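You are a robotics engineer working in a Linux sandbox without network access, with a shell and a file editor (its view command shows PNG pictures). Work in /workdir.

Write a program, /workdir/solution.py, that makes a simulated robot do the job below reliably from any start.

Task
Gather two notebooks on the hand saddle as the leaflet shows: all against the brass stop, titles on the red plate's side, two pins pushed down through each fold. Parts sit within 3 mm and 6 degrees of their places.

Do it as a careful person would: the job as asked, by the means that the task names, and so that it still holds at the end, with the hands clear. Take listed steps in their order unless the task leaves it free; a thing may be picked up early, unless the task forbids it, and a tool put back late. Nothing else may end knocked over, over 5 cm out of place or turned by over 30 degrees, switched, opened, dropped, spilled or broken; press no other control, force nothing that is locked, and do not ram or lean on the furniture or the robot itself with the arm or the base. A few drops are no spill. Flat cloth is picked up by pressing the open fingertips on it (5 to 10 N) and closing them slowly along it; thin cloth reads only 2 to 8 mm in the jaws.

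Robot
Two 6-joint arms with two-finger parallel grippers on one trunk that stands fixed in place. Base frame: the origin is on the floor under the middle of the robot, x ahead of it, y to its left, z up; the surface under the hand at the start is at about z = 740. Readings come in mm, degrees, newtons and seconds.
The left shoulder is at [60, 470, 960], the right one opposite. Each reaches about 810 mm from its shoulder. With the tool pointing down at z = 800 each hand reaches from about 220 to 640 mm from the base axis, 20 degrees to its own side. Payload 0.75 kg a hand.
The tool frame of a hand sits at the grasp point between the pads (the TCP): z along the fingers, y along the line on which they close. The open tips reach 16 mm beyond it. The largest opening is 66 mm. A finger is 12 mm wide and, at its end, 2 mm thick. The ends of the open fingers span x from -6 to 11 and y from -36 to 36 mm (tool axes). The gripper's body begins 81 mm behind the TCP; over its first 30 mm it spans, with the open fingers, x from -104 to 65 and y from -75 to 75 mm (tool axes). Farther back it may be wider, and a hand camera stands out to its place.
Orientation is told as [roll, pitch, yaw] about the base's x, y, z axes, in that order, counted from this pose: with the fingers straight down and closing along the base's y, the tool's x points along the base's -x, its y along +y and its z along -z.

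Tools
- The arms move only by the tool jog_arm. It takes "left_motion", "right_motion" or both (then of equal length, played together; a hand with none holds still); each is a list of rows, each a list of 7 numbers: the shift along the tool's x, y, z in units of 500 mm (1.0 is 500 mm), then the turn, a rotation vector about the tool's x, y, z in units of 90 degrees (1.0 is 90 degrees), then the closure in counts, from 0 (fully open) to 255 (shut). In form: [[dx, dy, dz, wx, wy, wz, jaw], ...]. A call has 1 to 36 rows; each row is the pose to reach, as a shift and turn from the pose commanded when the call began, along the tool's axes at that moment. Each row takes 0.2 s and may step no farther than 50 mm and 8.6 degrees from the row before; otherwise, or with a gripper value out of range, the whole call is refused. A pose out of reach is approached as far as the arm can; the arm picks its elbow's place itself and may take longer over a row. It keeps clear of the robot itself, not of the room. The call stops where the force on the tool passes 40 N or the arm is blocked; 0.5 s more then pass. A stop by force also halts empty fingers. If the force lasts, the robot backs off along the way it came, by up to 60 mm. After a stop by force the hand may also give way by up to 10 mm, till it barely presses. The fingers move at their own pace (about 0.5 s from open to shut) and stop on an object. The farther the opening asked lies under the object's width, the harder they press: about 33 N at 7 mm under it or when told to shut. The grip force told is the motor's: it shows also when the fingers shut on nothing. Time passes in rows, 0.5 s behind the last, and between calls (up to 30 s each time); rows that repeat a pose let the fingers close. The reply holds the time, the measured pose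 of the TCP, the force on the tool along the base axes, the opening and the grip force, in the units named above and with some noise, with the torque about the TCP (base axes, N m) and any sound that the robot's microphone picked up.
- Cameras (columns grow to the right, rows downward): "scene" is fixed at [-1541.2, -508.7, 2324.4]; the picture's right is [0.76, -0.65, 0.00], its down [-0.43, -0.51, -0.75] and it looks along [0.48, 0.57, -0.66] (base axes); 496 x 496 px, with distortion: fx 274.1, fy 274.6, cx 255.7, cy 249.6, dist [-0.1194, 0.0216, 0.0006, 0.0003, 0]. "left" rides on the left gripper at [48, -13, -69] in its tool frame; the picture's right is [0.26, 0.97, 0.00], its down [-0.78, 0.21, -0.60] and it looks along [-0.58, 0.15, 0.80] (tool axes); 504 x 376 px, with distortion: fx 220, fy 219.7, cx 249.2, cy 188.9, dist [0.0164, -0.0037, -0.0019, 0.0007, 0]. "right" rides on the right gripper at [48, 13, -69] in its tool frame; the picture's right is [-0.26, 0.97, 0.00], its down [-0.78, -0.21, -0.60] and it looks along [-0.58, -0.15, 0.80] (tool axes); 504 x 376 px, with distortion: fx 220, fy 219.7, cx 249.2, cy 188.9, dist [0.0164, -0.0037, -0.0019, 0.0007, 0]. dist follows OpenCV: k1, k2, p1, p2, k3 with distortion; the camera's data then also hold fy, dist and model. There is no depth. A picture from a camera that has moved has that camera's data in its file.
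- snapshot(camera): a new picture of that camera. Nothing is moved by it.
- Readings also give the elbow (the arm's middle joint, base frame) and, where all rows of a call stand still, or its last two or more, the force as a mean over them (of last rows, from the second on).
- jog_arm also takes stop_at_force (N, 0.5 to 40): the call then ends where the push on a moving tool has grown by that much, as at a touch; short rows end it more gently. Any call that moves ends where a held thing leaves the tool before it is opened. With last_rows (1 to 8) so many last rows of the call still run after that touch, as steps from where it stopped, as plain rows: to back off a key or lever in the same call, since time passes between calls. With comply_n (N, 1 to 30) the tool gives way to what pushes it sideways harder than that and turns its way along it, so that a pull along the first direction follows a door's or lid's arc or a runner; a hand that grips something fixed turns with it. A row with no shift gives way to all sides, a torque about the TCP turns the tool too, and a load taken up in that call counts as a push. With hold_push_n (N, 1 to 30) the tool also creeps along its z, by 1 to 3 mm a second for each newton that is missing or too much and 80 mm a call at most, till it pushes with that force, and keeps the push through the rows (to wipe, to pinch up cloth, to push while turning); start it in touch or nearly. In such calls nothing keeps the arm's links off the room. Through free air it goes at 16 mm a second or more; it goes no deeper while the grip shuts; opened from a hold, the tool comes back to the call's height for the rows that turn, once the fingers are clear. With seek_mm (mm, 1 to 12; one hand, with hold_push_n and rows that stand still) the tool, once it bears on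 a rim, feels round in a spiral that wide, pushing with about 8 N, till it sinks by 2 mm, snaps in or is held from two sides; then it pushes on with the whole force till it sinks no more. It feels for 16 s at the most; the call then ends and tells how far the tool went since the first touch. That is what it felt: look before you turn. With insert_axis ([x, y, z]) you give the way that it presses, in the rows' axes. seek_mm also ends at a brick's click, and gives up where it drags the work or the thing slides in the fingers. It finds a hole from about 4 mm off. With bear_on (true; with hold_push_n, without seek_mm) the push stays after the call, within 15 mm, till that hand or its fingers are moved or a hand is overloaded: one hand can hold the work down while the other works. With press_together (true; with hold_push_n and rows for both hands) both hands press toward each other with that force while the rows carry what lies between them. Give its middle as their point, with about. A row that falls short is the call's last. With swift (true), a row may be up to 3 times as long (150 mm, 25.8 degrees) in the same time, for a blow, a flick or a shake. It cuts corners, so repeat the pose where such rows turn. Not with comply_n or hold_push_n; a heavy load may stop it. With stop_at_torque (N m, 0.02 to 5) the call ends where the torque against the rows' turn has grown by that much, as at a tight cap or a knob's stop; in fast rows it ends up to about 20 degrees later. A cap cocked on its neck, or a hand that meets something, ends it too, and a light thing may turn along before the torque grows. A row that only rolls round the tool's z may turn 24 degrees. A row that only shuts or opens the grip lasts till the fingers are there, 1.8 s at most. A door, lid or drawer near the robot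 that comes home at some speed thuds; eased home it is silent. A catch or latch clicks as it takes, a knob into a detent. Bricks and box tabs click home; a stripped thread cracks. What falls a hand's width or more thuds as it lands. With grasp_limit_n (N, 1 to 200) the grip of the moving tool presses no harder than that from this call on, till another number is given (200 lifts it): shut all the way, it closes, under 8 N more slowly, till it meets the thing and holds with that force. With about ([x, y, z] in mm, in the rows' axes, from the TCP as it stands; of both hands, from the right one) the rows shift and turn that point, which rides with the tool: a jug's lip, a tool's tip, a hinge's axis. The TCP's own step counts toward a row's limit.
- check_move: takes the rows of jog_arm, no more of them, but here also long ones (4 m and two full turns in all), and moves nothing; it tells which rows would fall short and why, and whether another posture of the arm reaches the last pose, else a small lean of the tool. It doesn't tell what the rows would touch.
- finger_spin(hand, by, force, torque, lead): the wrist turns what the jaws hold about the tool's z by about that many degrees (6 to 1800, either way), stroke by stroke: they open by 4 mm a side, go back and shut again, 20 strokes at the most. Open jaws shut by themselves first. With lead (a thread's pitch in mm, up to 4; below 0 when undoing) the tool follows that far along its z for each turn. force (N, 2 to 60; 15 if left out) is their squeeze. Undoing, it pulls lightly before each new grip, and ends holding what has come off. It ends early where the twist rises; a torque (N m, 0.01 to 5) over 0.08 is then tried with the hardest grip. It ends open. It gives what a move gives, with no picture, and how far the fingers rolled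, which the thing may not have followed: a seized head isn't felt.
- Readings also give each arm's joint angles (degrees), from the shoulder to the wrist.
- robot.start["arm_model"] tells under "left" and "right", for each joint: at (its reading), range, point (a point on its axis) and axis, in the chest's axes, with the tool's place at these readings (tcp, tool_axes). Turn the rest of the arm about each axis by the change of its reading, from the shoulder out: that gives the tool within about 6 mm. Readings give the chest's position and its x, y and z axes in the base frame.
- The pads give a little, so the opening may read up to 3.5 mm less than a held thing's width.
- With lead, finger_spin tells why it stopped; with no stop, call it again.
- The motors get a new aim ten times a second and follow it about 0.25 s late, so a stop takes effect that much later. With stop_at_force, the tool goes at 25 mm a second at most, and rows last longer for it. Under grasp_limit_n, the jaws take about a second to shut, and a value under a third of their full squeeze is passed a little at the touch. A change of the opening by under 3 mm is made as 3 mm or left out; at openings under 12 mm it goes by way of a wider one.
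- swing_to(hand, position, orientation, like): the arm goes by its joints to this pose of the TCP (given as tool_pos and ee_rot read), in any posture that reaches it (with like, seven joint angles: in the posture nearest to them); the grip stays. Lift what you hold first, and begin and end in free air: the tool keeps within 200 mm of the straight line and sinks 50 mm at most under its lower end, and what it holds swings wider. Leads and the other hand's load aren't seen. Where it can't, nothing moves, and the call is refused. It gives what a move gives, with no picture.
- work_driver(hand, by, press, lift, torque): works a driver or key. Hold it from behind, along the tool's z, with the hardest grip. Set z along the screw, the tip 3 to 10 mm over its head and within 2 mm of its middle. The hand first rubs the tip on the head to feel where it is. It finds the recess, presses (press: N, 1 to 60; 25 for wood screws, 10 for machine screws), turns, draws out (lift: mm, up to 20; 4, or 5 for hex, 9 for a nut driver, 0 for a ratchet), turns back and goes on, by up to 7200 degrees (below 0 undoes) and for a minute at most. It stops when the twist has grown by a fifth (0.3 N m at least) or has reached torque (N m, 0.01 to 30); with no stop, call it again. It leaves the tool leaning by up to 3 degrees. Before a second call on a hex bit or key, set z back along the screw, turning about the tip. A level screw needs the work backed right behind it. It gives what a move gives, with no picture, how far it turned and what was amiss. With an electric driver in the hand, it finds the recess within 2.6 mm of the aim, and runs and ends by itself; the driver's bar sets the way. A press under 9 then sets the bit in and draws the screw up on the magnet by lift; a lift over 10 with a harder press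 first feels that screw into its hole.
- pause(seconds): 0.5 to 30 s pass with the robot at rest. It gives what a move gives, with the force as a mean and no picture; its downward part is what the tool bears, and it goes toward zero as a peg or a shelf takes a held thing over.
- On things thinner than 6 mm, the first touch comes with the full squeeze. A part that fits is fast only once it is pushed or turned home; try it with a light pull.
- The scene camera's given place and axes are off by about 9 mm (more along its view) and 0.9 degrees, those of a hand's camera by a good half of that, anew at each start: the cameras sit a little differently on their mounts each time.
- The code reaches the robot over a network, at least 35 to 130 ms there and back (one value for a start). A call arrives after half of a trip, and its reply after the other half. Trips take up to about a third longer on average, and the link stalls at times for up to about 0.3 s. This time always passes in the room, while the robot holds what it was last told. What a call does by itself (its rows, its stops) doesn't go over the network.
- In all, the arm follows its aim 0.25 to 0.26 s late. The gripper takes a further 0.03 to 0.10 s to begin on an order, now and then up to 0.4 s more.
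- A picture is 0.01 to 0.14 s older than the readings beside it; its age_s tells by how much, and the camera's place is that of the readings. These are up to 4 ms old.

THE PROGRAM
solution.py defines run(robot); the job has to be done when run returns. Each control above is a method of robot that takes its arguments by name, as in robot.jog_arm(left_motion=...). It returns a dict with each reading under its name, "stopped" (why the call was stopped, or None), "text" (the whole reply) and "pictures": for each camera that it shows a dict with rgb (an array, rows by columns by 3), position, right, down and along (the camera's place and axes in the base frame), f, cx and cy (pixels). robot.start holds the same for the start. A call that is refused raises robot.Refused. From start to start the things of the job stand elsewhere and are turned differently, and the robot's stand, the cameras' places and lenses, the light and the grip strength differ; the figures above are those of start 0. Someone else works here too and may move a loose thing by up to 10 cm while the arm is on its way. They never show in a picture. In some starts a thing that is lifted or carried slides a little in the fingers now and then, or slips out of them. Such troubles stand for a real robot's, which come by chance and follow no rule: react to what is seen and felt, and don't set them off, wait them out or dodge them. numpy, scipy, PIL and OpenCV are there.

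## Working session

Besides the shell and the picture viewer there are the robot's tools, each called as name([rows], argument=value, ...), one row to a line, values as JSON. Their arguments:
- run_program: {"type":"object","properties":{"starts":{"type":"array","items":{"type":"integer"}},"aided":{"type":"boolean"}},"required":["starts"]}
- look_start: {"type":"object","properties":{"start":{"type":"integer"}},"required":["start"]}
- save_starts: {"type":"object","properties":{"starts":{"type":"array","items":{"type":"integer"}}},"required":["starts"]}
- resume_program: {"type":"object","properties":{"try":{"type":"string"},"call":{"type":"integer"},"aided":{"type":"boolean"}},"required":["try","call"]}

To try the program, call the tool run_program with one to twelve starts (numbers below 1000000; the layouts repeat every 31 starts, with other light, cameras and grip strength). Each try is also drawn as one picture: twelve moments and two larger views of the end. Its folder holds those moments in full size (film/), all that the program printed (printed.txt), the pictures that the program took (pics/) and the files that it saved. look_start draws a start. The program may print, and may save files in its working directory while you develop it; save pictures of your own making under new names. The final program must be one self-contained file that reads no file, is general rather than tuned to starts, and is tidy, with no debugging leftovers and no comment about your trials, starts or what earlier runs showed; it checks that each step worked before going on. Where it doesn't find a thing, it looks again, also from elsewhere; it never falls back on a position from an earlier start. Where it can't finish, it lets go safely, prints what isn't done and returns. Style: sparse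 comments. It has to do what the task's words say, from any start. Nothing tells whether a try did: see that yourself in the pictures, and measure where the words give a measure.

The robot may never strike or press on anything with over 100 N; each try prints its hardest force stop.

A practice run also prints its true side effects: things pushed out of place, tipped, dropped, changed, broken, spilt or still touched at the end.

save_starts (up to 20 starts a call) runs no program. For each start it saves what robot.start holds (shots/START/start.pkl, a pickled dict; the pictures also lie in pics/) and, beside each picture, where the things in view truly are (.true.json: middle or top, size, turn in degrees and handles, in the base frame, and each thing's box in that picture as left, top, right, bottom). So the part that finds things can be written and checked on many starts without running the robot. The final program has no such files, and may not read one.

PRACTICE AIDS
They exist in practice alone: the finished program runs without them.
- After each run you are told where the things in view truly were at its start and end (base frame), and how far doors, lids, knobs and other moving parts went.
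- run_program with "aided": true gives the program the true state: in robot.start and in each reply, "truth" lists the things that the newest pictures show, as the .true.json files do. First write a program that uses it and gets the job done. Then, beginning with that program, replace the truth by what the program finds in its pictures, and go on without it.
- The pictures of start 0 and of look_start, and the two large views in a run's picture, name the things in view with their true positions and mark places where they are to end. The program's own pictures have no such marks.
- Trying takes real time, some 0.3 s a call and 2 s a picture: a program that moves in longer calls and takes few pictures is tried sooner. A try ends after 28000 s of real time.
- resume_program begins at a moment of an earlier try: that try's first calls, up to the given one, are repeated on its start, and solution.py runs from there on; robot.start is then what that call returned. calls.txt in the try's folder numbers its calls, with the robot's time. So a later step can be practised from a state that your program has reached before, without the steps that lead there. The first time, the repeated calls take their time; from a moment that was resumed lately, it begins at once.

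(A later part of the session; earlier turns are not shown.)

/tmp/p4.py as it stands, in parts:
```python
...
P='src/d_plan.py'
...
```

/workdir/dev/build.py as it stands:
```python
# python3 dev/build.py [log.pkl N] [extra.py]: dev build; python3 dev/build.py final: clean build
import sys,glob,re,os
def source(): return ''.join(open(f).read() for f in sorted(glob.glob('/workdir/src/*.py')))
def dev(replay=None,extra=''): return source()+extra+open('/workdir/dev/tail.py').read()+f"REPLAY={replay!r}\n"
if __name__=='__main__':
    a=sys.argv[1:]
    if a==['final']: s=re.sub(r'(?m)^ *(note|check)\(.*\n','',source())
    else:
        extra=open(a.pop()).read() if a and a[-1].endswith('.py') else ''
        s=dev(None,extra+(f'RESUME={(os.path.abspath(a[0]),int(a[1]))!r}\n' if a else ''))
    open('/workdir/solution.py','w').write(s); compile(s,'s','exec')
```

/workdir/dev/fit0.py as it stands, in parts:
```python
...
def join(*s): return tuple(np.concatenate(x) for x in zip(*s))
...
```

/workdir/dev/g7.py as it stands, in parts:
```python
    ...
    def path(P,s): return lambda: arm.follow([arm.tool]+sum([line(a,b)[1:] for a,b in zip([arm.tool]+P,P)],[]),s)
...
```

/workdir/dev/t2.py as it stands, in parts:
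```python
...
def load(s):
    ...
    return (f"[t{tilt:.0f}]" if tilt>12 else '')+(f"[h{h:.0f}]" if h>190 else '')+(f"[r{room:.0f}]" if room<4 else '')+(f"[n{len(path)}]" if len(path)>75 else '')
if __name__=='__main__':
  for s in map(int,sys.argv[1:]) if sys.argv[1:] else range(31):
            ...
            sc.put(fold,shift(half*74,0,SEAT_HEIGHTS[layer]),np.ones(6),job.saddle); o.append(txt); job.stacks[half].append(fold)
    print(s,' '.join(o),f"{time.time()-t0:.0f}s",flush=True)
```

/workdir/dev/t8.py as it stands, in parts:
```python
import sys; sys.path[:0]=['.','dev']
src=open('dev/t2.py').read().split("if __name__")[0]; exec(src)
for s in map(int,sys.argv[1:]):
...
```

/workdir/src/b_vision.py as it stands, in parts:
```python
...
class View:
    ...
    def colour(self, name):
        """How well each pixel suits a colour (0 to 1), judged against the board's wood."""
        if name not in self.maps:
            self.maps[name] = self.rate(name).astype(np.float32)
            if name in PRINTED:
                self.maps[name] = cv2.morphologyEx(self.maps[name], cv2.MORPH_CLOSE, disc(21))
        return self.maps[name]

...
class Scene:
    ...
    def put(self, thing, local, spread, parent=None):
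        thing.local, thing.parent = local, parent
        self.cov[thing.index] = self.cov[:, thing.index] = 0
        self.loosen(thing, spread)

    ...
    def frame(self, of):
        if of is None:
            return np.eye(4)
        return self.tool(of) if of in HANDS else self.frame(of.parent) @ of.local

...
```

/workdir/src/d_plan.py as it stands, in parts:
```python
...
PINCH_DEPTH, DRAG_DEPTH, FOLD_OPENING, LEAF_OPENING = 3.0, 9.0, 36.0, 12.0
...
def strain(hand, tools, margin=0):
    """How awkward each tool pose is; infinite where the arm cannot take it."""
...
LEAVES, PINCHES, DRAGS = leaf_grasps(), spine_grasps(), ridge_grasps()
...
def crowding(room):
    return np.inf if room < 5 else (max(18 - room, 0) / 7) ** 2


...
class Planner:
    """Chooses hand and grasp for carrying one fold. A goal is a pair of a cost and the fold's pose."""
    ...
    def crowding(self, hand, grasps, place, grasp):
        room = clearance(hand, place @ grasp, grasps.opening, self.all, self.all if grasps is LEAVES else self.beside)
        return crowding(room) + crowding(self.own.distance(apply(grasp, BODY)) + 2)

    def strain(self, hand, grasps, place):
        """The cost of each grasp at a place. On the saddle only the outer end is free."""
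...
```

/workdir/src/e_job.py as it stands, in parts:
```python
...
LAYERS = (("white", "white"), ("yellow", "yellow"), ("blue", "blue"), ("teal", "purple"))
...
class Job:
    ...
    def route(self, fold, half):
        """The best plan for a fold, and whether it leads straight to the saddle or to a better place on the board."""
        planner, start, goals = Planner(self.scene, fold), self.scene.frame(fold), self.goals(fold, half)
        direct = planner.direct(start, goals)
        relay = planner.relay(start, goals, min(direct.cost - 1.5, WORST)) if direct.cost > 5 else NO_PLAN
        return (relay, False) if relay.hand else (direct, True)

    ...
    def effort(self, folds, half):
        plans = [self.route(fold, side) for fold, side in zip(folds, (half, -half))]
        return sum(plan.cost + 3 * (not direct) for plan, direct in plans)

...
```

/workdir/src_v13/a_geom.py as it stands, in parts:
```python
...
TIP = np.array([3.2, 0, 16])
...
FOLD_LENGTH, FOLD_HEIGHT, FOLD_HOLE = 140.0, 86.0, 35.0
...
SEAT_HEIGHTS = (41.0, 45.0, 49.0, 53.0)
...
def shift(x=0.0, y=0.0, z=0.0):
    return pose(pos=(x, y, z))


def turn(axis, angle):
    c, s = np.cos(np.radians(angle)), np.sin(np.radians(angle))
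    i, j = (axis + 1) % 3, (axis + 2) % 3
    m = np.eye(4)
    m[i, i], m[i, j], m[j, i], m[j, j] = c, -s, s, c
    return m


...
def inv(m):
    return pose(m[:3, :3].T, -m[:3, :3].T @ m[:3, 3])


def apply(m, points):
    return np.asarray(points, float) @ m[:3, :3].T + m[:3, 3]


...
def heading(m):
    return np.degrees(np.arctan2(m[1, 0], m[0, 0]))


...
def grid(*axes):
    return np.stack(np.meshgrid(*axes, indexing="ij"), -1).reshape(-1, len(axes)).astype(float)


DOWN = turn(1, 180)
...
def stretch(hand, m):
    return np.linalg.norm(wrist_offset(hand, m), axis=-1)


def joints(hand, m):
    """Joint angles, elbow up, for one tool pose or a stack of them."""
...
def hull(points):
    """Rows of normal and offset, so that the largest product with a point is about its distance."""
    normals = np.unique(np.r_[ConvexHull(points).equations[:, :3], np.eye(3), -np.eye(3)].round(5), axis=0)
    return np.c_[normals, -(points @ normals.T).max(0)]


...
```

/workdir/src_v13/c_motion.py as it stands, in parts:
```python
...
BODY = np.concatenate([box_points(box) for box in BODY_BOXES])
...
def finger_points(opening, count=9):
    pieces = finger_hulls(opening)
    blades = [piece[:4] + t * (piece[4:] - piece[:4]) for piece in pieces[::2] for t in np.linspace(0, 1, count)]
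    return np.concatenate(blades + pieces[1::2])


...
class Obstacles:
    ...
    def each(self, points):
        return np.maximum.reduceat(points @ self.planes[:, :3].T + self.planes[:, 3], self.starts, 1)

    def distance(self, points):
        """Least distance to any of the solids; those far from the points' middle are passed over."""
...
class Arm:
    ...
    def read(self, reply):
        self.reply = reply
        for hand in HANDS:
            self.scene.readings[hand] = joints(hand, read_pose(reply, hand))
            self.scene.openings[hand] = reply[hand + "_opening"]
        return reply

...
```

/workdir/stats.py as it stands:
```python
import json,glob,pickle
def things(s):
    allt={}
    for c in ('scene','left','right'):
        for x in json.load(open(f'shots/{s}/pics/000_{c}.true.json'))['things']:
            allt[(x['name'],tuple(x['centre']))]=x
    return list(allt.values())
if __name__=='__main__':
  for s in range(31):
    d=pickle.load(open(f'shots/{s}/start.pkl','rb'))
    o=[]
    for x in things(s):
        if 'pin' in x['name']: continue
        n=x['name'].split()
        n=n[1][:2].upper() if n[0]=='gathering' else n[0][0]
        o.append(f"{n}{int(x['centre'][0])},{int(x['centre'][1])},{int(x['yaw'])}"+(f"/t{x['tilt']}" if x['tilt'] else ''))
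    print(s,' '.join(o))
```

```bash
cd /workdir && cat > dev/t9.py <<'EOF'
import sys; sys.path[:0]=['.','dev']
src=open('dev/t2.py').read().split("if __name__")[0]; exec(src)
for s in map(int,sys.argv[1:]):
    t0=time.time(); sc,job=load(s); o=[]; S=sc.frame(job.saddle)
    for layer,colours in enumerate(LAYERS):
        lh=1 if S[1,0]>0 else -1
        for half in (lh,-lh)[::1 if layer%2 else -1]:
            folds=sorted([t for t in sc.things if t.colour==colours[half>0] and t.parent is None],key=lambda t:-t.local[1,3]*half*lh)
            if len(folds)==2 and job.effort(folds,half)>22: folds=min(folds,folds[::-1],key=lambda order:job.effort(order,half))
            fold=folds[0]; txt=''
            for _ in range(4):
                p,direct=job.route(fold,half)
                if not p.hand: txt+='FAIL'; break
                F=sc.frame(fold); st=stretch(p.hand,F@p.grasp); z=-p.grasp[:3,2]; b=inv(sc.frame(sc.things[0]))@F
                if p.grasps is not LEAVES or st>585: txt+=f"{'L' if p.grasps is LEAVES else 'S'}{p.cost:.0f}@{st:.0f}a{abs(np.degrees(np.arctan2(z[1],z[2]))):.0f}{'T' if F[2,2]<.995 else ''}{'!' if direct else ''}"+(f"[{F[0,3]:.0f},{F[1,3]:.0f},{heading(F):.0f} e{160-b[1,3]:.0f}]" if st>570 else '')
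                if direct: break
                fold.local=p.goal
            sc.put(fold,shift(half*74,0,SEAT_HEIGHTS[layer]),np.ones(6),job.saddle); job.stacks[half].append(fold)
            if txt: o.append(fold.colour[0]+':'+txt)
    print(s,' '.join(o),f"{time.time()-t0:.0f}s",flush=True)
EOF
export OMP_NUM_THREADS=1 OPENBLAS_NUM_THREADS=1; (timeout 560 python3 dev/t9.py $(seq 0 2 30) > /tmp/a.txt & timeout 560 python3 dev/t9.py $(seq 1 2 29) > /tmp/b.txt; wait); sort -n /tmp/a.txt /tmp/b.txt
```

```text
0 w:S4@497a0 y:S7@551a0 33s
1 y:S13@582a16T[605,283,70 e-5] y:S7@479a0T t:S6@420a0 104s
2 y:S5@557a0 t:S4@364a0 38s
3 w:S7@579a8T[602,-336,114 e-7] y:S6@570a0T[607,311,-77 e10] y:S5@384a0 44s
4 y:S6@516a0 39s
5 w:S18@572a0[623,-238,-92 e35] y:S10@580a12T[638,409,-82 e-2] y:S17@433a0 140s
6  4s
7 w:S5@536a0T y:S5@527a0 t:S4@523a0 62s
8 w:S6@556a0 y:S6@426a0 51s
9 w:S5@478a0 y:S6@490a0 y:S7@500a0 52s
10 y:S6@554a0 y:S4@553a0 24s
11 y:S4@458a0 y:S7@552a0 61s
12 w:S4@501a0 w:S4@377a0 y:S6@567a0 47s
13 w:S5@454a0 28s
14 w:S26@583a8[674,-274,-49 e37] y:S12@574a16[679,430,-95 e45] y:S7@524a0 77s
15 y:S5@448a0 y:S5@519a0 t:S4@536a0 43s
16 y:S7@571a4T[608,266,-80 e1] y:S4@520a0 t:S4@512a0 36s
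18 y:S6@576a0[625,304,58 e26] y:S11@567a0 87s
20 w:S5@432a0 y:S4@473a0 y:S8@505a0 46s
22 w:S4@568a0 13s
24 w:S5@491a0 y:S5@556a0 t:S6@492a0 59s
```

```bash
cd /workdir && for r in $(ls runs | awk -F'_start' '$1>=30 {l=$2%31; if(l==1||l==3||l==5||l==14||l==16||l==18) print $0}'); do [ -f runs/$r/notes.txt ] && echo "L$(( ${r##*start} % 31 )) $(python3 dev/s.py $r | sed -E 's/\|[0-9]+ [wybtp][LR][0-9]+[ s]*\|/|/g; s/ P[LR].*//' | cut -c1-330)"; done | sort -s -k1,1 | tail -40
```

```text
L1 040_start32 $|37 wR1 ~6ss STOP108|158 yL*13>......... LEFT223 !224 yellow section was stopped on its way!$$$|283 yL*13>...... LEFT331. LEFT339.. LEFT346......... LEFT406... LEFT422.... LEFT451.. LEFT466 !468 yellow section does not stay in fingers!$$$|525 yL3 ~3s|561 yR*7>.|578 yR4 ~3(30.0/27.6)s|610 bR2 pass9s|683 pR3>|735 tL*6
L1 042_start63 $|37 wR1 ~3s ov-16 !75 white section is not where it was!$$$s|176 yL*23>..........|287 yR*7>. LEFT301 !302 yellow section was stopped on its way!$$$|361 yR*6>.|378 yR4 ~3(29.7/32.7)s|411 bR2 pass10s|487 pR3>|505 pL3 ~3s|550 tL*6>.|567 tR3 pass6 ~9s|604
L1 047_start94 $|37 wR1 ov8 !48 white section has shifted in fingers!$$$|145 wL2ss|187 yL*20>.... LEFT218...... LEFT265.........|377 yR*7>.|428 bR2 pass10s|503 pR4>|556 tL*6>..|579 tR3 pass7 ~5s|614
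L1 051_start125 $|83 wL2ss|136 yL*21>............. LEFT221............ !302 fingers find no hold on yellow section!$$$|360 yN*inf !360 yellow section cannot be reached!$$|396 yN*inf !396 yellow section cannot be reached!$|414 yN*inf !414 yellow section cannot be reached!$$$|468 yN*inf !468 yellow section cannot be reached! END469 c
L14 040_start45 |19 wR*27>........|117 wL2s STOP147|151 yL*14>.|169 yL2 ~3s|202 yR*7>. LEFT219...|275 bR4 ~5s|308 bL2 !320 blue section has shifted in fingers!$$$|417 tL2s|450 pR3 pass13s|484
L14 047_start107 $|37 wR*27>........ LEFT99....|128 wR4 pass9s STOP161 ov-7 !182 white section is not where it was!$|203 wN*inf !203 white section cannot be reached!$|221 wN*inf !221 white section cannot be reached!$|239 wN*inf !239 white section cannot be reached!$|257 wN*inf !257 white section cannot be reached! END258 cpu68 :: n,
L14 051_start138 |19 wR*26>...... LEFT71....|98 wR4 pass7s LEFT128 ov-39 LEFT139 ov-35 LEFT148 ov-23 LEFT158s LEFT180 LEFT191 LEFT201|205 wL2ss LEFT258 LEFT270|274 yL*19>..... LEFT312. LEFT326... LEFT347........ !398 fingers find no hold on yellow section!$|420 yN*inf !420 yellow section cannot be reached!$|438 yN*inf !438 yellow se
L14 052_start138 |274 yL*13>...... LEFT320............ !403 fingers find no hold on yellow section!$|425 yN*inf !425 yellow section cannot be reached!$|443 yN*inf !443 yellow section cannot be reached!$|461 yN*inf !461 yellow section cannot be reached!$|479 yN*inf !479 yellow section cannot be reached! END480 cpu74 ::  blue section,
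L16 042_start47 |58 wL2s !91 white section is not where it was!$$$ END151 cpu44 :: ection, blue section, blue section, teal cover, purple cover, red pin, red pin, red pin, red pin / GOOD 0 bad white[-63   0 104]a16 white[91  0 84]a0 yellow[ 151 -164   43]a0 yellow[-264  107   36]a12
L16 047_start109 |51 wL2ss|93 yL*8>.|146 yR*4>.|162 yR2 ~5s|195 bR2 ~20s|227 bL3 ~6s|265 tL*4>.....|304 tL2 ~5s|337 pR2> pass48|355 pR1 ~21s|391
L18 036_start18 |19 wR9s.. LEFT59(1.2/1.6)|62 wL2 ~3s..|101 yL*7.. ~7|135 yR*12>...|163 yR9s...(1.9/1.6)s.. LEFT232...|250 bR9 ~6s... LEFT297(20.6/20.8)s. LEFT312|315 bL2 ~3s.|350 pR4>|368 pL3 ASTRAY pass7 ~5s...|418 tL11>|436 tR9 ~7s ov-8.. LEFT484.. LEFT492 ov-36(15.1/1.6)s.. ov-20. ov-10 !519 teal cover is not where it was!$$$s o
L18 047_start111 |19 wR8s !45 white section is not where it was!$s|86 wL2 ~3ss|132 yL*6>. LEFT146 !147 yellow section was stopped on its way!$$|188 yL2 ~3ss|226 yR*11>.|279 bR9 ~5(18.3/18.6)s|312 bL2 ~3s|348 pR3>|400 tL10>|418 tR9 ~6(24.2/24.4)s|452
L18 051_start142 |49 wL2ss|81 yL*6>...|139 yR*11>..|161 yR8s !187 yellow section is not where it was!$s ov-21ss|259 bR9 ~5s|316 bL1 ~3s|354 pR3>|404 tL10>|420 tR8 ~4 ov9s LEFT476|480
L3 034_start3 |19 wR8... LEFT43 !43 right arm was stopped on its way!$$s..|103 wL0. LEFT114 !114 white section slipped out!$|136 wL0.|162 yL1.|187 yR0.. LEFT204 !204 right arm was stopped on its way!$$$|262 yR0 !264 yellow section is not where it was!$$$|320 yR0 !326 yellow section is not where it was!$$$|382 yR0........... !456 ye
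L3 043_start96 $$|55 wR*8>..|112 wL2s|164 yL*6>...|255 yR*5>.|271 yR2 ~7s|308 bR2 ~4s|410 tL2>|431 tL1 ov53 !445 teal cover has shifted in fingers!$$$|509 tL1 ~5s|557 pR1> ov30|575 pR1 ~5s|616
L5 030_start5 .... LEFT150........ LEFT243.................... LEFT474.. REFUSED REFUSED REFUSED REFUSED END516 cpu25 :: moved. / The hands are not clear yet, as row 6 steps farther than a row can; nothing moved. / GOOD 0 bad white[318  -6  43]a27 white[-291  104   43]a30 yellow[-37 241  43]a33 yellow[ 271 -221   36]a20
L5 036_start5 |19 wL*22 !23 white section is not where it was!$|43 wL*22. ~3 LEFT65 ov6|68 wR*9>. LEFT87...|107 wL4s.|145 yL*9.. LEFT172|175 yL*20. LEFT191 !191 left arm was stopped on its way!$|213 yL*20. ~4 LEFT235(2.6/0.7)s.(1.9/-0.2)s.(1.8/-0.2)s....s..s.....|366 bR16> pass44|384 bL*15 ov-6 ov-8.(2.9/2.1)s...s.. LEFT462....|484
L5 040_start36 |19 wR*17>..|39 wR14 ~5s|114 yL*10> LEFT125.....|154 yL2 ~8s|195 yR*16>..|267 bR14 ~7s|310 bL4 ~6s|345 pR3>|363 pL2 ov-7s|400 tL16>|418 tR14 ~6s|460
L5 041_start36 |572
L5 043_start98 |19 wR*17>......|70 wR14 ~3(19.0/17.7)s ov-10|164 yL*10>............... LEFT262....|294 yL2 ~7s|335 yR*16>..|391 bR15 ~4s|423 bL4 ~7s|460 pR3>|477 pL2 ov-11s|515 tL16>|534 tR14 ~6s|571
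L5 051_start129 $|37 wR*17>.|55 wR14s LEFT86 LEFT95|132 yL*10>..|153 yL2 ~8s|188 yR*16>.|204 yR14s LEFT232 ov-25|247 bR14 ASTRAY !263 right arm was stopped on its way!$|290 bR14 pass64 ~4(26.9/26.2)ss|325 bL4 ~6(32.9/36.1)s ov33|373 pR3>|422 tL16>|439 tR14 ~6s|476
```

```bash
cd /workdir && cat > /tmp/f2.py <<'EOF'
import sys; sys.path[:0]=['.','dev']
src=open('dev/t2.py').read().split("if __name__")[0]; exec(src)
np.set_printoptions(precision=1,suppress=True,linewidth=200)
def leafs(rolls):
    takes,info,fingers=[],[],finger_points(LEAF_OPENING,25)
    for end,leaf,side,lean,depth,overlap,roll in grid((1,-1),(1,-1),(1,-1),(18,25,32,40,50,60,70),(30,40,50,60,70),(5,9),rolls):
        ridge=shift(z=FOLD_HEIGHT-1.5)
        take=(ridge@turn(0,20*leaf)@shift(end*(70-overlap),0,-depth)@turn(0,roll*leaf)@turn(1,end*lean)@turn(2,90-90*side*end)@DOWN@shift(*-TIP-(4.9*side,0,0)))
        beyond=Obstacles([(ridge@turn(0,-20*leaf),hull(grid((-70,70),(-0.6,0.6),(-90,1.5))))])
        d=beyond.distance(apply(take,fingers))
        if d>2.5: takes.append(take); info.append((end,leaf,side,lean,depth,overlap,roll,d))
    return np.array(takes),np.array(info)
T,I=leafs((0,8,16))
for s,col,hand in ((14,'yellow','left'),(14,'white','right'),(1,'yellow','left'),(5,'yellow','left'),(5,'white','right'),(3,'white','right'),(16,'yellow','left'),(18,'yellow','left')):
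    sc,job=load(s)
    f=max([t for t in sc.things if t.colour==col],key=lambda t:t.local[0,3]); P=Planner(sc,f); F=sc.frame(f)
    print(s,col,F[:3,3],round(heading(F)))
    st=stretch(hand,F@T); c=strain(hand,F@T)+(I[:,6]/6)**2; n=0; names=[str(t) for t in sc.things if t is not f for h in t.shape.hulls]+['block']*4+['leaflet','box','far','robot','r','r','table']
    for k in np.argsort(c)[:200]:
        if not np.isfinite(c[k]): break
        m=F@T[k]; b=P.all.each(apply(m,BODY)).min(0); fi=P.all.each(apply(m,finger_points(12))).min(0); own=P.own.distance(apply(T[k],BODY)); cr=P.crowding(hand,LEAVES,F,T[k])
        if n<2 or (cr<3 and n<5): n+=1; print('  ',I[k],'st',st[k].round(),'c',c[k].round(1),'crowd',round(cr,1),'body',b.min().round(),names[b.argmin()],'fing',fi.min().round(),names[fi.argmin()],'own',round(own),joints(hand,m))
EOF
OMP_NUM_THREADS=1 python3 /tmp/f2.py
```

```text
14 yellow [679.0 430.0 752.0] -95
   [ 1.0  1.0  1.0 25.0 70.0  5.0  8.0  3.5] st 574.0 c 3.3 crowd inf body -25.0 steel saddle fing 4.0 steel saddle own 7 [ 20.1  62.3  48.5 -39.0  55.6 -49.8]
   [ 1.0  1.0  1.0 32.0 50.0  5.0  8.0  3.2] st 580.0 c 3.6 crowd inf body -22.0 steel saddle fing -3.0 steel saddle own 26 [ 22.3  63.3  45.1 -44.3  63.4 -46.8]
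   [-1.0  1.0  1.0 25.0 70.0  5.0 16.0  3.5] st 561.0 c 8.2 crowd 1.4 body 30.0 leaflet fing 10.0 wood board own 12 [-13.5  60.3  55.6  48.8  49.2  35.0]
   [-1.0  1.0  1.0 32.0 50.0  5.0 16.0  3.3] st 569.0 c 8.4 crowd 2.8 body 10.0 leaflet fing 28.0 wood board own 27 [-15.6  61.6  51.3  52.1  58.4  33.5]
   [-1.0  1.0  1.0 32.0 60.0  5.0 16.0  5.0] st 573.0 c 8.9 crowd 2.7 body 10.0 leaflet fing 19.0 wood board own 18 [-15.5  63.5  49.2  52.0  58.4  33.7]
14 white [ 674.0 -274.0  752.0] -49
   [-1.0  1.0  1.0 32.0 50.0  5.0  0.0  3.7] st 552.0 c 0.3 crowd inf body -4.0 purple cover fing 5.0 purple cover own 27 [ 33.9  55.0  59.8 -40.4  49.1 -68.5]
   [-1.0  1.0  1.0 40.0 40.0  5.0  0.0  3.7] st 553.0 c 0.4 crowd inf body -1.0 purple cover fing 1.0 purple cover own 32 [ 36.3  56.0  59.5 -50.3  53.6 -60.1]
1 yellow [605.3 282.8 745.8] 70
   [-1.0 -1.0  1.0 25.0 70.0  5.0  8.0  3.5] st 569.0 c 2.9 crowd inf body -24.0 steel saddle fing 1.0 wood board own 7 [ 35.6  60.4  51.7 -32.5  62.8 -56.7]
   [-1.0 -1.0  1.0 32.0 50.0  5.0  8.0  3.2] st 576.0 c 3.2 crowd inf body -27.0 steel saddle fing 8.0 steel saddle own 26 [ 37.8  61.8  47.6 -38.1  70.2 -54.2]
   [ 1.0 -1.0  1.0 25.0 70.0  5.0  8.0  3.5] st 575.0 c 3.3 crowd 2.0 body 38.0 leaflet fing 13.0 table own 7 [ 2.4 62.1 48.2 32.1 65.3 56.0]
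   [ 1.0 -1.0  1.0 32.0 50.0  5.0  8.0  3.2] st 582.0 c 3.9 crowd 0.0 body 48.0 box fing 32.0 table own 26 [ 0.3 63.9 43.2 37.5 73.1 54.0]
   [ 1.0 -1.0  1.0 25.0 70.0  5.0 16.0  3.5] st 551.0 c 7.6 crowd 0.9 body 33.0 wood board fing 12.0 table own 12 [ 1.6 57.2 60.3 40.0 54.3 44.3]
5 yellow [637.9 408.9 745.8] -82
   [-1.0  1.0  1.0 32.0 50.0  5.0  0.0  3.7] st 562.0 c 0.5 crowd inf body -13.0 box fing 21.0 wood board own 27 [-12.6  57.4  55.3  36.1  66.1  68.1]
   [-1.0  1.0  1.0 25.0 70.0  5.0  0.0  3.7] st 561.0 c 0.6 crowd inf body -0.0 box fing 13.0 wood board own 11 [-10.3  58.0  55.4  29.0  62.0  72.9]
5 white [ 623.0 -238.0  752.0] -92
   [ 1.0  1.0  1.0 25.0 70.0  5.0  0.0  3.7] st 520.0 c 0.0 crowd inf body -0.0 purple cover fing 12.0 wood board own 11 [ 7.7 49.3 72.8 34.9 39.5 71.5]
   [ 1.0  1.0  1.0 32.0 50.0  5.0  0.0  3.7] st 515.0 c 0.0 crowd inf body -1.0 purple cover fing 19.0 purple cover own 27 [ 5.3 47.6 74.9 45.4 43.3 61.4]
3 white [ 601.5 -336.3  745.8] 114
   [ 1.0 -1.0  1.0 32.0 50.0  5.0  0.0  3.7] st 552.0 c 0.3 crowd inf body -24.0 steel saddle fing 21.0 wood board own 27 [ 33.2  55.1  59.9 -36.4  66.7 -62.9]
   [ 1.0 -1.0  1.0 25.0 70.0  5.0  0.0  3.7] st 550.0 c 0.3 crowd inf body -23.0 steel saddle fing 2.0 wood board own 11 [ 30.8  55.4  60.8 -29.8  61.6 -67.3]
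   [-1.0 -1.0  1.0 25.0 70.0  5.0 16.0  3.5] st 560.0 c 8.0 crowd 0.9 body 33.0 wood board fing 12.0 table own 12 [-3.9 59.4 55.9 39.0 61.5 38.3]
   [-1.0 -1.0  1.0 32.0 50.0  5.0 16.0  3.3] st 573.0 c 8.5 crowd 0.0 body 44.0 wood board fing 31.0 table own 27 [-5.8 62.0 49.0 42.3 71.4 38.1]
   [-1.0 -1.0  1.0 32.0 60.0  5.0 16.0  5.0] st 575.0 c 8.9 crowd 0.0 body 34.0 wood board fing 21.0 table own 18 [-5.7 63.5 47.9 42.4 71.0 37.8]
16 yellow [607.9 265.6 745.8] -80
   [-1.0  1.0 -1.0 40.0 50.0  5.0  0.0  3.3] st 511.0 c 0.0 crowd inf body -4.0 blue section fing 13.0 blue section own 35 [   0.3   48.7   76.2   51.4   51.4 -115.2]
   [-1.0  1.0 -1.0 32.0 70.0  5.0  0.0  2.8] st 516.0 c 0.0 crowd inf body -5.0 blue section fing 3.0 wood board own 22 [   3.0   49.8   74.4   41.3   47.5 -106.0]
18 yellow [625.0 304.0 752.0] 58
   [-1.0 -1.0  1.0 32.0 50.0  5.0  0.0  3.7] st 524.0 c 0.0 crowd inf body -23.0 steel saddle fing 28.0 blue section own 27 [ 35.0  49.2  71.6 -44.7  50.8 -54.6]
   [-1.0 -1.0  1.0 25.0 70.0  5.0  0.0  3.7] st 525.0 c 0.0 crowd inf body -20.0 steel saddle fing 12.0 wood board own 11 [ 32.5  50.2  70.9 -36.7  45.4 -61.8]
```

```bash
cd /workdir && sed -n '/def release/,/def draw_back/p' src/e_job.py | head -32
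```

```text
    def release(self, arm, place, parent=None):
        thing, arm.held = arm.held, None
        self.scene.put(thing, place, np.zeros(6), parent)
        arm.grip(PIN_OPENING if thing.kind == "pin" else self.plan.grasps.opening)

    def watch_fold(self, arm, fold):
        self.look(arm, fold, FOLD_SLIDE)
        check("held", self, fold)
        self.confirm(fold, 0.5, f"the {fold} has shifted in the fingers")

    def hang(self, arm, fold, half, plan):
        saddle = self.scene.frame(self.saddle)
        planned, slant = inv(saddle) @ plan.goal, (inv(saddle) @ plan.tool)[:3, :3]
        wide, top = abs(planned[0, 3]) - FOLD_CENTRE, apply(planned, (0, 0, FOLD_HEIGHT))
        hover = self.seat(fold, half)[2, 3] + HOVER - planned[2, 3]

        def tool(gap, height):
            rot = slant @ fold.local[:3, :3]
            rot = Rotation.from_rotvec(np.cross(rot[:, 0], planned[:3, 0])).as_matrix() @ rot
            ridge = pose(rot, top + (half * (gap - wide), 0, height))
            return self.scene.frame(self.saddle) @ ridge @ shift(z=-FOLD_HEIGHT) @ inv(fold.local)

        arm.travel(tool(max(wide, 22), hover))
        self.watch_fold(arm, fold)
        self.confirm_saddle(arm)
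        arm.go(tool(max(wide, 14), hover / 2), 0.5)
        self.watch_fold(arm, fold)
        steps = ((wide, 16), (wide, 1)) if wide > 10 else ((5, 22), (-1, 14), (-1.5, 1))
        for number, (gap, height) in enumerate(steps):
            if arm.holds and number:
                self.look(arm, fold, FOLD_SLIDE)
                check("held", self, fold)
```

```bash
cd /workdir; ls; wc -l src/*.py; cat src/d_plan.py
```

```text
dev
pics
runs
shots
solution.py
src
src_v10
src_v11
src_v12
src_v13
src_v3
src_v4
src_v5
src_v6
src_v7
src_v8
src_v9
start0
stats.py
   297 src/a_geom.py
   712 src/b_vision.py
   313 src/c_motion.py
   260 src/d_plan.py
   707 src/e_job.py
  2289 total

# ---------------------------------------------------------------- choosing grasps

PINCH_DEPTH, DRAG_DEPTH, FOLD_OPENING, LEAF_OPENING = 3.0, 9.0, 36.0, 12.0
HOVER, GLIDE, WORST = 108.0, 16.0, 55.0
AIRBORNE = 14.0  # the cost of carrying a fold high up by its spine, from where it may drop
BOARD_PLACES = grid(np.arange(-360, 361, 30), np.arange(-120, 121, 10), np.arange(0, 360, 22.5))
NEARBY = grid(np.arange(-48, 49, 12), np.arange(-48, 49, 12), np.arange(-105, 106, 15))
Grasps = namedtuple("Grasps", "takes holds costs opening risk")
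Plan = namedtuple("Plan", "cost hand grasps grasp goal tool")
NO_PLAN = Plan(np.inf, None, None, None, None, None)


def strain(hand, tools, margin=0):
    """How awkward each tool pose is; infinite where the arm cannot take it."""
    q, reach = joints(hand, tools), stretch(hand, tools) + margin
    room = np.minimum(q - JOINT_LOW, JOINT_HIGH - q).min(-1)
    cost = (np.maximum(reach - 575, 0) / 16) ** 2 + (np.maximum(reach - STEADY_REACH, 0) / 3) ** 2
    cost += (np.maximum(20 - room, 0) / 10) ** 2 + (np.maximum(32 - q[..., 4], 0) / 12) ** 2
    return np.where((reach < REACH) & (room > 6), cost, np.inf)


def spine_poses(rows, depth, share=1):
    """Tool poses in a fold's frame. The fingers lean along the ridge, so that one corner of each meets the spine."""
    return np.array([shift(offset, 0, FOLD_HEIGHT - depth) @ turn(0, across * share) @ turn(1, along * way)
                     @ turn(2, 90 - 90 * side) @ DOWN @ shift(*-TIP + (4.9 * side * way, 0, 0))
                     for along, across, offset, way, side in rows])


def spine_grasps():
    """Poses in which a fold is taken by the middle of its spine and then held, and what speaks against each."""
    rows = grid(np.arange(20, 61, 5), np.arange(-20, 21, 4), (-5, 0, 5), (1, -1), (1, -1))
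    costs = (((rows[:, :3] - (28, 0, 0)) / (22, 6, 3)) ** 2).sum(1) + 2
    return Grasps(spine_poses(rows, PINCH_DEPTH), spine_poses(rows, PINCH_DEPTH, 0), costs, FOLD_OPENING, 1.2)


def ridge_grasps():
    """Grasps for drawing a fold along the saddle, which bears it; they may lie deeper and off its middle."""
    rows = grid(np.arange(12, 77, 8), np.arange(-30, 31, 6), np.arange(-60, 61, 15), (1, -1), (1, -1))
    poses = spine_poses(rows, DRAG_DEPTH)
    return Grasps(poses, poses, (((rows[:, :3] - (20, 0, 0)) / (25, 9, 45)) ** 2).sum(1), FOLD_OPENING, 0.0)


def leaf_grasps():
    """Grasps on both faces of one leaf, at an end of the fold; one finger reaches under the leaf."""
    takes, costs, fingers = [], [], finger_points(LEAF_OPENING, 25)
    for end, leaf, side, lean, depth, overlap in grid((1, -1), (1, -1), (1, -1), (25, 32, 40, 50, 60, 70), (40, 50, 60, 70), (5, 9)):
        ridge = shift(z=FOLD_HEIGHT - 1.5)
        take = (ridge @ turn(0, 20 * leaf) @ shift(end * (FOLD_LENGTH / 2 - overlap), 0, -depth) @ turn(1, end * lean)
                @ turn(2, 90 - 90 * side * end) @ DOWN @ shift(*-TIP - (4.9 * side, 0, 0)))
        beyond = Obstacles([(ridge @ turn(0, -20 * leaf), hull(grid((-70, 70), (-0.6, 0.6), (-90, 1.5))))])
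        if beyond.distance(apply(take, fingers)) > 2.5:
            takes.append(take)
            costs.append(((lean - 42) / 24) ** 2 + ((depth - 58) / 25) ** 2 + (9 - overlap) / 3 + (1 - side) / 2)
    return Grasps(np.array(takes), np.array(takes), np.array(costs), LEAF_OPENING, 0.3)


LEAVES, PINCHES, DRAGS = leaf_grasps(), spine_grasps(), ridge_grasps()


def backed(plan, distance):
    """The plan's grasp, drawn back along the way by which the fingers come."""
    return plan.grasp @ shift(z=-distance) if plan.grasps is LEAVES else raised(plan.grasp, distance)


def clearance(hand, tool, opening, obstacles, others):
    """Least room round the hand: the body to everything, the fingers to all but what they work on."""
    body = np.r_[apply(tool, BODY), arm_points(hand, tool)]
    return min(obstacles.distance(body) - 4, others.distance(apply(tool, finger_points(opening))))


def crowding(room):
    return np.inf if room < 5 else (max(18 - room, 0) / 7) ** 2


def cheapest(plans):
    return min(plans, key=lambda plan: plan.cost, default=NO_PLAN)


def toil(hand, grasps, starts, goals):
    """The cost of carrying a fold between these tool poses."""
    turned = np.abs(joints(hand, goals) - joints(hand, starts)).max(-1)
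    return grasps.risk * (np.linalg.norm((goals - starts)[..., :3, 3], axis=-1) + turned) / 110


class Planner:
    """Chooses hand and grasp for carrying one fold. A goal is a pair of a cost and the fold's pose."""

    def __init__(self, scene, fold):
        saddle = scene.things[1]
        self.scene, self.fold, self.stop = scene, fold, scene.frame(saddle)[:3, 3]
        self.all, self.own = Obstacles(scene.solids([fold])), Obstacles([(np.eye(4), fold.shape.hulls[0])])
        self.upright = Obstacles([solid for solid in scene.solids([fold, scene.things[0]]) if solid[1] is not TABLE])
        self.beside = Obstacles([solid for solid in scene.solids([fold] + [t for t in scene.things if t.parent is saddle])
                                 if solid[1] is not saddle.shape.hulls[1]])

    def crowding(self, hand, grasps, place, grasp):
        room = clearance(hand, place @ grasp, grasps.opening, self.all, self.all if grasps is LEAVES else self.beside)
        return crowding(room) + crowding(self.own.distance(apply(grasp, BODY)) + 2)

    def strain(self, hand, grasps, place):
        """The cost of each grasp at a place. On the saddle only the outer end is free."""
        cost = strain(hand, place @ grasps.holds)
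        if place[2, 3] < BOARD_Z + 20:
            return cost
        stop = apply(inv(place), self.stop)[0]
        cost += grasps.risk * np.minimum(strain(hand, raised(place, BOARD_Z + 50 + HOVER - place[2, 3]) @ grasps.holds), 4)
        if grasps is LEAVES:
            return np.where(grasps.holds[:, 0, 3] * stop > 0, np.inf, cost)
        return cost + 1.2 * (grasps.holds[:, 0, 0] * stop < 0)

    def carry(self, start, goals, grasps, bound):
        options = []
        for hand in HANDS:
            takes = start @ grasps.takes
            pick = grasps.costs + strain(hand, takes, self.scene.shortfall(hand) + 4 * (grasps is PINCHES))
            for failed in (grasp for user, grasp in self.fold.failures if user == hand):
                pick += 3 * np.exp(-(((grasps.takes - failed) * (1.5, 1.5, 1.5, 0.02)) ** 2).sum((1, 2)))
            for extra, goal in goals if pick.min() < bound else ():
                costs = pick + extra + self.strain(hand, grasps, goal) + toil(hand, grasps, takes, goal @ grasps.holds)
                options += [(costs[k], hand, k, goal) for k in np.flatnonzero(costs < bound)]
        best, picks = NO_PLAN._replace(cost=bound), {}
        for cost, hand, k, goal in sorted(options, key=lambda option: option[0])[:2500]:
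            if cost >= best.cost:
                break
            if (hand, k) not in picks:
                picks[hand, k] = self.crowding(hand, grasps, start, grasps.takes[k])
            if cost + picks[hand, k] < best.cost:
                cost += picks[hand, k] + self.crowding(hand, grasps, goal, grasps.holds[k])
                best = cheapest([best, Plan(cost, hand, grasps, grasps.takes[k], goal, goal @ grasps.holds[k])])
        return best if best.hand else NO_PLAN

    def direct(self, start, goals, bound=WORST):
        """The better of a leaf grasp and a spine grasp, each with its own list of goals."""
        leaf = self.carry(start, goals[0], LEAVES, bound)
        return cheapest([leaf, self.carry(start, goals[1], PINCHES, min(bound, leaf.cost))])

    def free(self, way, points):
        rooms = [self.upright.distance(apply(m, points)) for m in way]
        return min(rooms) > min(rooms[0] - 1, 5)

    def glide(self, start, plan):
        """The tool's straight way to a place on the board with the fold just above it, unless something is in it."""
        way, grasp = [raised(m, GLIDE) for m in line(start, plan.goal)], inv(plan.goal) @ plan.tool
        tools = [within_reach(plan.hand, m @ blend(plan.grasp, grasp, t)) for m, t in zip(way, np.linspace(0, 1, len(way)))]
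        q = joints(plan.hand, np.array(tools))
        smooth = np.abs(np.diff(q, axis=0)).max() < 20 and ((q > JOINT_LOW) & (q < JOINT_HIGH)).all()
        return tools if smooth and self.free(way, FOLD_RIM) and self.free(tools, BODY) else None

    def guess(self, places, goals, kinds, spine=0.0):
        """Rough costs of carrying between each of the places and the goals."""
        guesses = np.full(len(places), np.inf)
        ends = [[self.beside.distance(apply(place, grid([end], (-12, 12), (60, 90)))) for place in places] for end in (-105, 105)]
        tight = (np.maximum(22 - np.array(ends), 0) / 9) ** 2
        for (grasps, options), hand in itertools.product(zip(kinds, goals), HANDS):
            table = np.array([extra + grasps.costs + self.strain(hand, grasps, goal) for extra, goal in options])
            for k in np.argsort(table.min(0))[:160]:
                goal = options[table[:, k].argmin()][1]
                cost = table[:, k].min()
                cost += self.crowding(hand, grasps, goal, grasps.holds[k]) if cost < WORST else 0
                if cost < WORST:
                    tools = places @ grasps.holds[k]
                    cost += strain(hand, tools) + toil(hand, grasps, goal @ grasps.holds[k], tools)
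                    guesses = np.minimum(guesses, cost + (tight[int(grasps.holds[k, 0, 3] > 0)] if grasps is LEAVES else spine))
        return guesses

    def relay(self, start, goals, bound=WORST):
        """The way to a free place on the board from which the fold can reach a goal; the cost is that of both ways."""
        board = self.scene.frame(self.scene.things[0])
        here = inv(board) @ start
        places = np.array([standing(*row, 0) for row in np.r_[BOARD_PLACES, NEARBY + (*here[:2, 3], heading(here))]])
        feet = places[:, :2] @ grid((-42, 42), (-32, 32), [0], [1]).T
        places = board @ places[(np.abs(feet).max(2) < (416, 156)).all(1)]
        rooms = np.array([self.upright.distance(apply(place, FOLD_RIM)) for place in places])
        places, rooms = places[rooms > 7], rooms[rooms > 7]
        near = (np.linalg.norm((places - start)[:, :3, 3], axis=1) < 170) & (places[:, :3, 0] @ start[:3, 0] > -0.5)
        near[near] = [self.free([blend(start, place, t) for t in np.arange(0, 1, 0.2)], FOLD_RIM) for place in places[near]]
        guesses = (self.guess(places, [[(0, start)]] * 2, (LEAVES, PINCHES._replace(holds=PINCHES.takes)), AIRBORNE * ~near)
                   + self.guess(places, goals, (LEAVES, PINCHES)) + (np.maximum(30 - rooms, 0) / 14) ** 2)
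        best = NO_PLAN._replace(cost=bound)
        for _ in range(24):
            if guesses.min(initial=np.inf) >= best.cost:
                break
            place = places[guesses.argmin()]
            guesses[(np.linalg.norm((places - place)[:, :3, 3], axis=1) < 25) & (places[:, :3, 0] @ place[:3, 0] > 0.97)] = np.inf
            first = self.direct(start, [[(0, place)]] * 2, best.cost)
            if first.grasps is PINCHES and not self.glide(start, first):
                first = self.direct(start, ([(0, place)], [(AIRBORNE, place)]), best.cost)
            if first.hand:
                best = cheapest([best, first._replace(cost=first.cost + self.direct(place, goals, best.cost - first.cost).cost)])
        return best if best.hand else NO_PLAN


PIN_OPENING = 30.0
PIN_GRIP_DEPTH = 12.0
PUSH_MARGIN = 24.0  # reach kept in hand for setting a pin upright


def pin_grasp(azimuth, lean):
    """Tool pose in a pin's frame; the wrist leans toward the azimuth, the camera below it."""
    return shift(z=-PIN_GRIP_DEPTH) @ turn(2, azimuth + 180) @ DOWN @ turn(1, -lean) @ shift(*-TIP)


PIN_LEANS, AZIMUTHS = np.arange(10, 86, 5), np.arange(0, 360, 10)
PIN_GRASPS = np.array([[pin_grasp(azimuth, lean) for azimuth in AZIMUTHS] for lean in PIN_LEANS])


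def best_pin_grasp(scene, hand, pin, place, row, rise, margin):
    """Cost and tool pose for holding a pin at this place, and up to rise above it, with one of the leans."""
    tools, rest = place @ PIN_GRASPS[row], Obstacles(scene.solids([pin]))
    beside = Obstacles(scene.solids([pin] + [t for t in scene.things if t.kind in FOLDS and t.parent]))
    costs = np.maximum(strain(hand, tools, margin), strain(hand, raised(tools, rise), margin))
    costs = costs + stretch(hand, tools) / 60 - min(stretch(hand, tools)) / 60
    best = (np.inf, None)
    for k in np.argsort(costs):
        if costs[k] >= best[0]:
            break
        room = clearance(hand, raised(tools[k], 3 * (place[2, 2] < 0.5)), PIN_OPENING, rest, beside) + 3
        best = min(best, (costs[k] + crowding(room), tools[k]), key=lambda option: option[0])
    return best


def pin_frame(scene, pin):
    """A pin's pose; one that stands in its block counts as upright."""
    return scene.frame(pin) if pin.stray else shift(*scene.frame(pin)[:3, 3])


def plan_pin(scene, pins, seat):
    """The cheapest cost, hand, pin, lean and tool poses for taking it and for pushing it into the seat."""
    best = (np.inf, None, None, None, None, None)
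    for hand in HANDS:
        for row, lean in enumerate(PIN_LEANS):
            cost, push = best_pin_grasp(scene, hand, None, seat, row, 50, PUSH_MARGIN)
            cost += ((lean - 20) / 20) ** 2
            for pin in pins if cost < best[0] else ():
                more, take = best_pin_grasp(scene, hand, pin, pin_frame(scene, pin), row, 25, 0)
                if cost + more < best[0]:
                    best = (cost + more, hand, pin, row, take, push)
    return best


def viewpoint(scene, hand, target, wish, distance, solids=()):
    """A free tool pose whose camera sees the target, from about the direction that wish rates lowest."""
    rows = grid(np.arange(0, 360, 15), (12, 24, 38, 52, 66, 80, 89), (0.85, 1, 1.25, 1.6, 2), np.arange(0, 360, 30))
    aim = Rotation.from_euler("ZYZ", np.c_[rows[:, 0], 270 - rows[:, 1], rows[:, 3]], degrees=True).as_matrix()
    toward = -aim[:, :, 2]
    cameras = np.tile(np.eye(4), (len(rows), 1, 1))
    cameras[:, :3, :3], cameras[:, :3, 3] = aim @ turn(0, -10)[:3, :3], target + toward * rows[:, 2:3] * distance
    tools = cameras @ inv(scene.mounts[hand])
    costs = wish(toward) + strain(hand, tools) + (np.log(rows[:, 2]) / 0.25) ** 2
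    costs += np.linalg.norm(joints(hand, tools) - scene.readings[hand], axis=1) / 120 + 1.5 * (tools[:, 2, 2] > -0.35)
    obstacles = Obstacles(scene.solids() + list(solids))
    screens, points = Obstacles(list(solids)) if solids else None, np.r_[BODY, finger_points(OPEN)]
    for k in np.argsort(costs)[:min(np.isfinite(costs).sum(), 1500)]:
        if obstacles.distance(np.r_[apply(tools[k], points), arm_points(hand, tools[k])]) < 32:
            continue
        if screens and screens.distance(np.linspace(cameras[k, :3, 3], target, 15)[:-2]) < 6:
            continue
        return tools[k]
    return None
```

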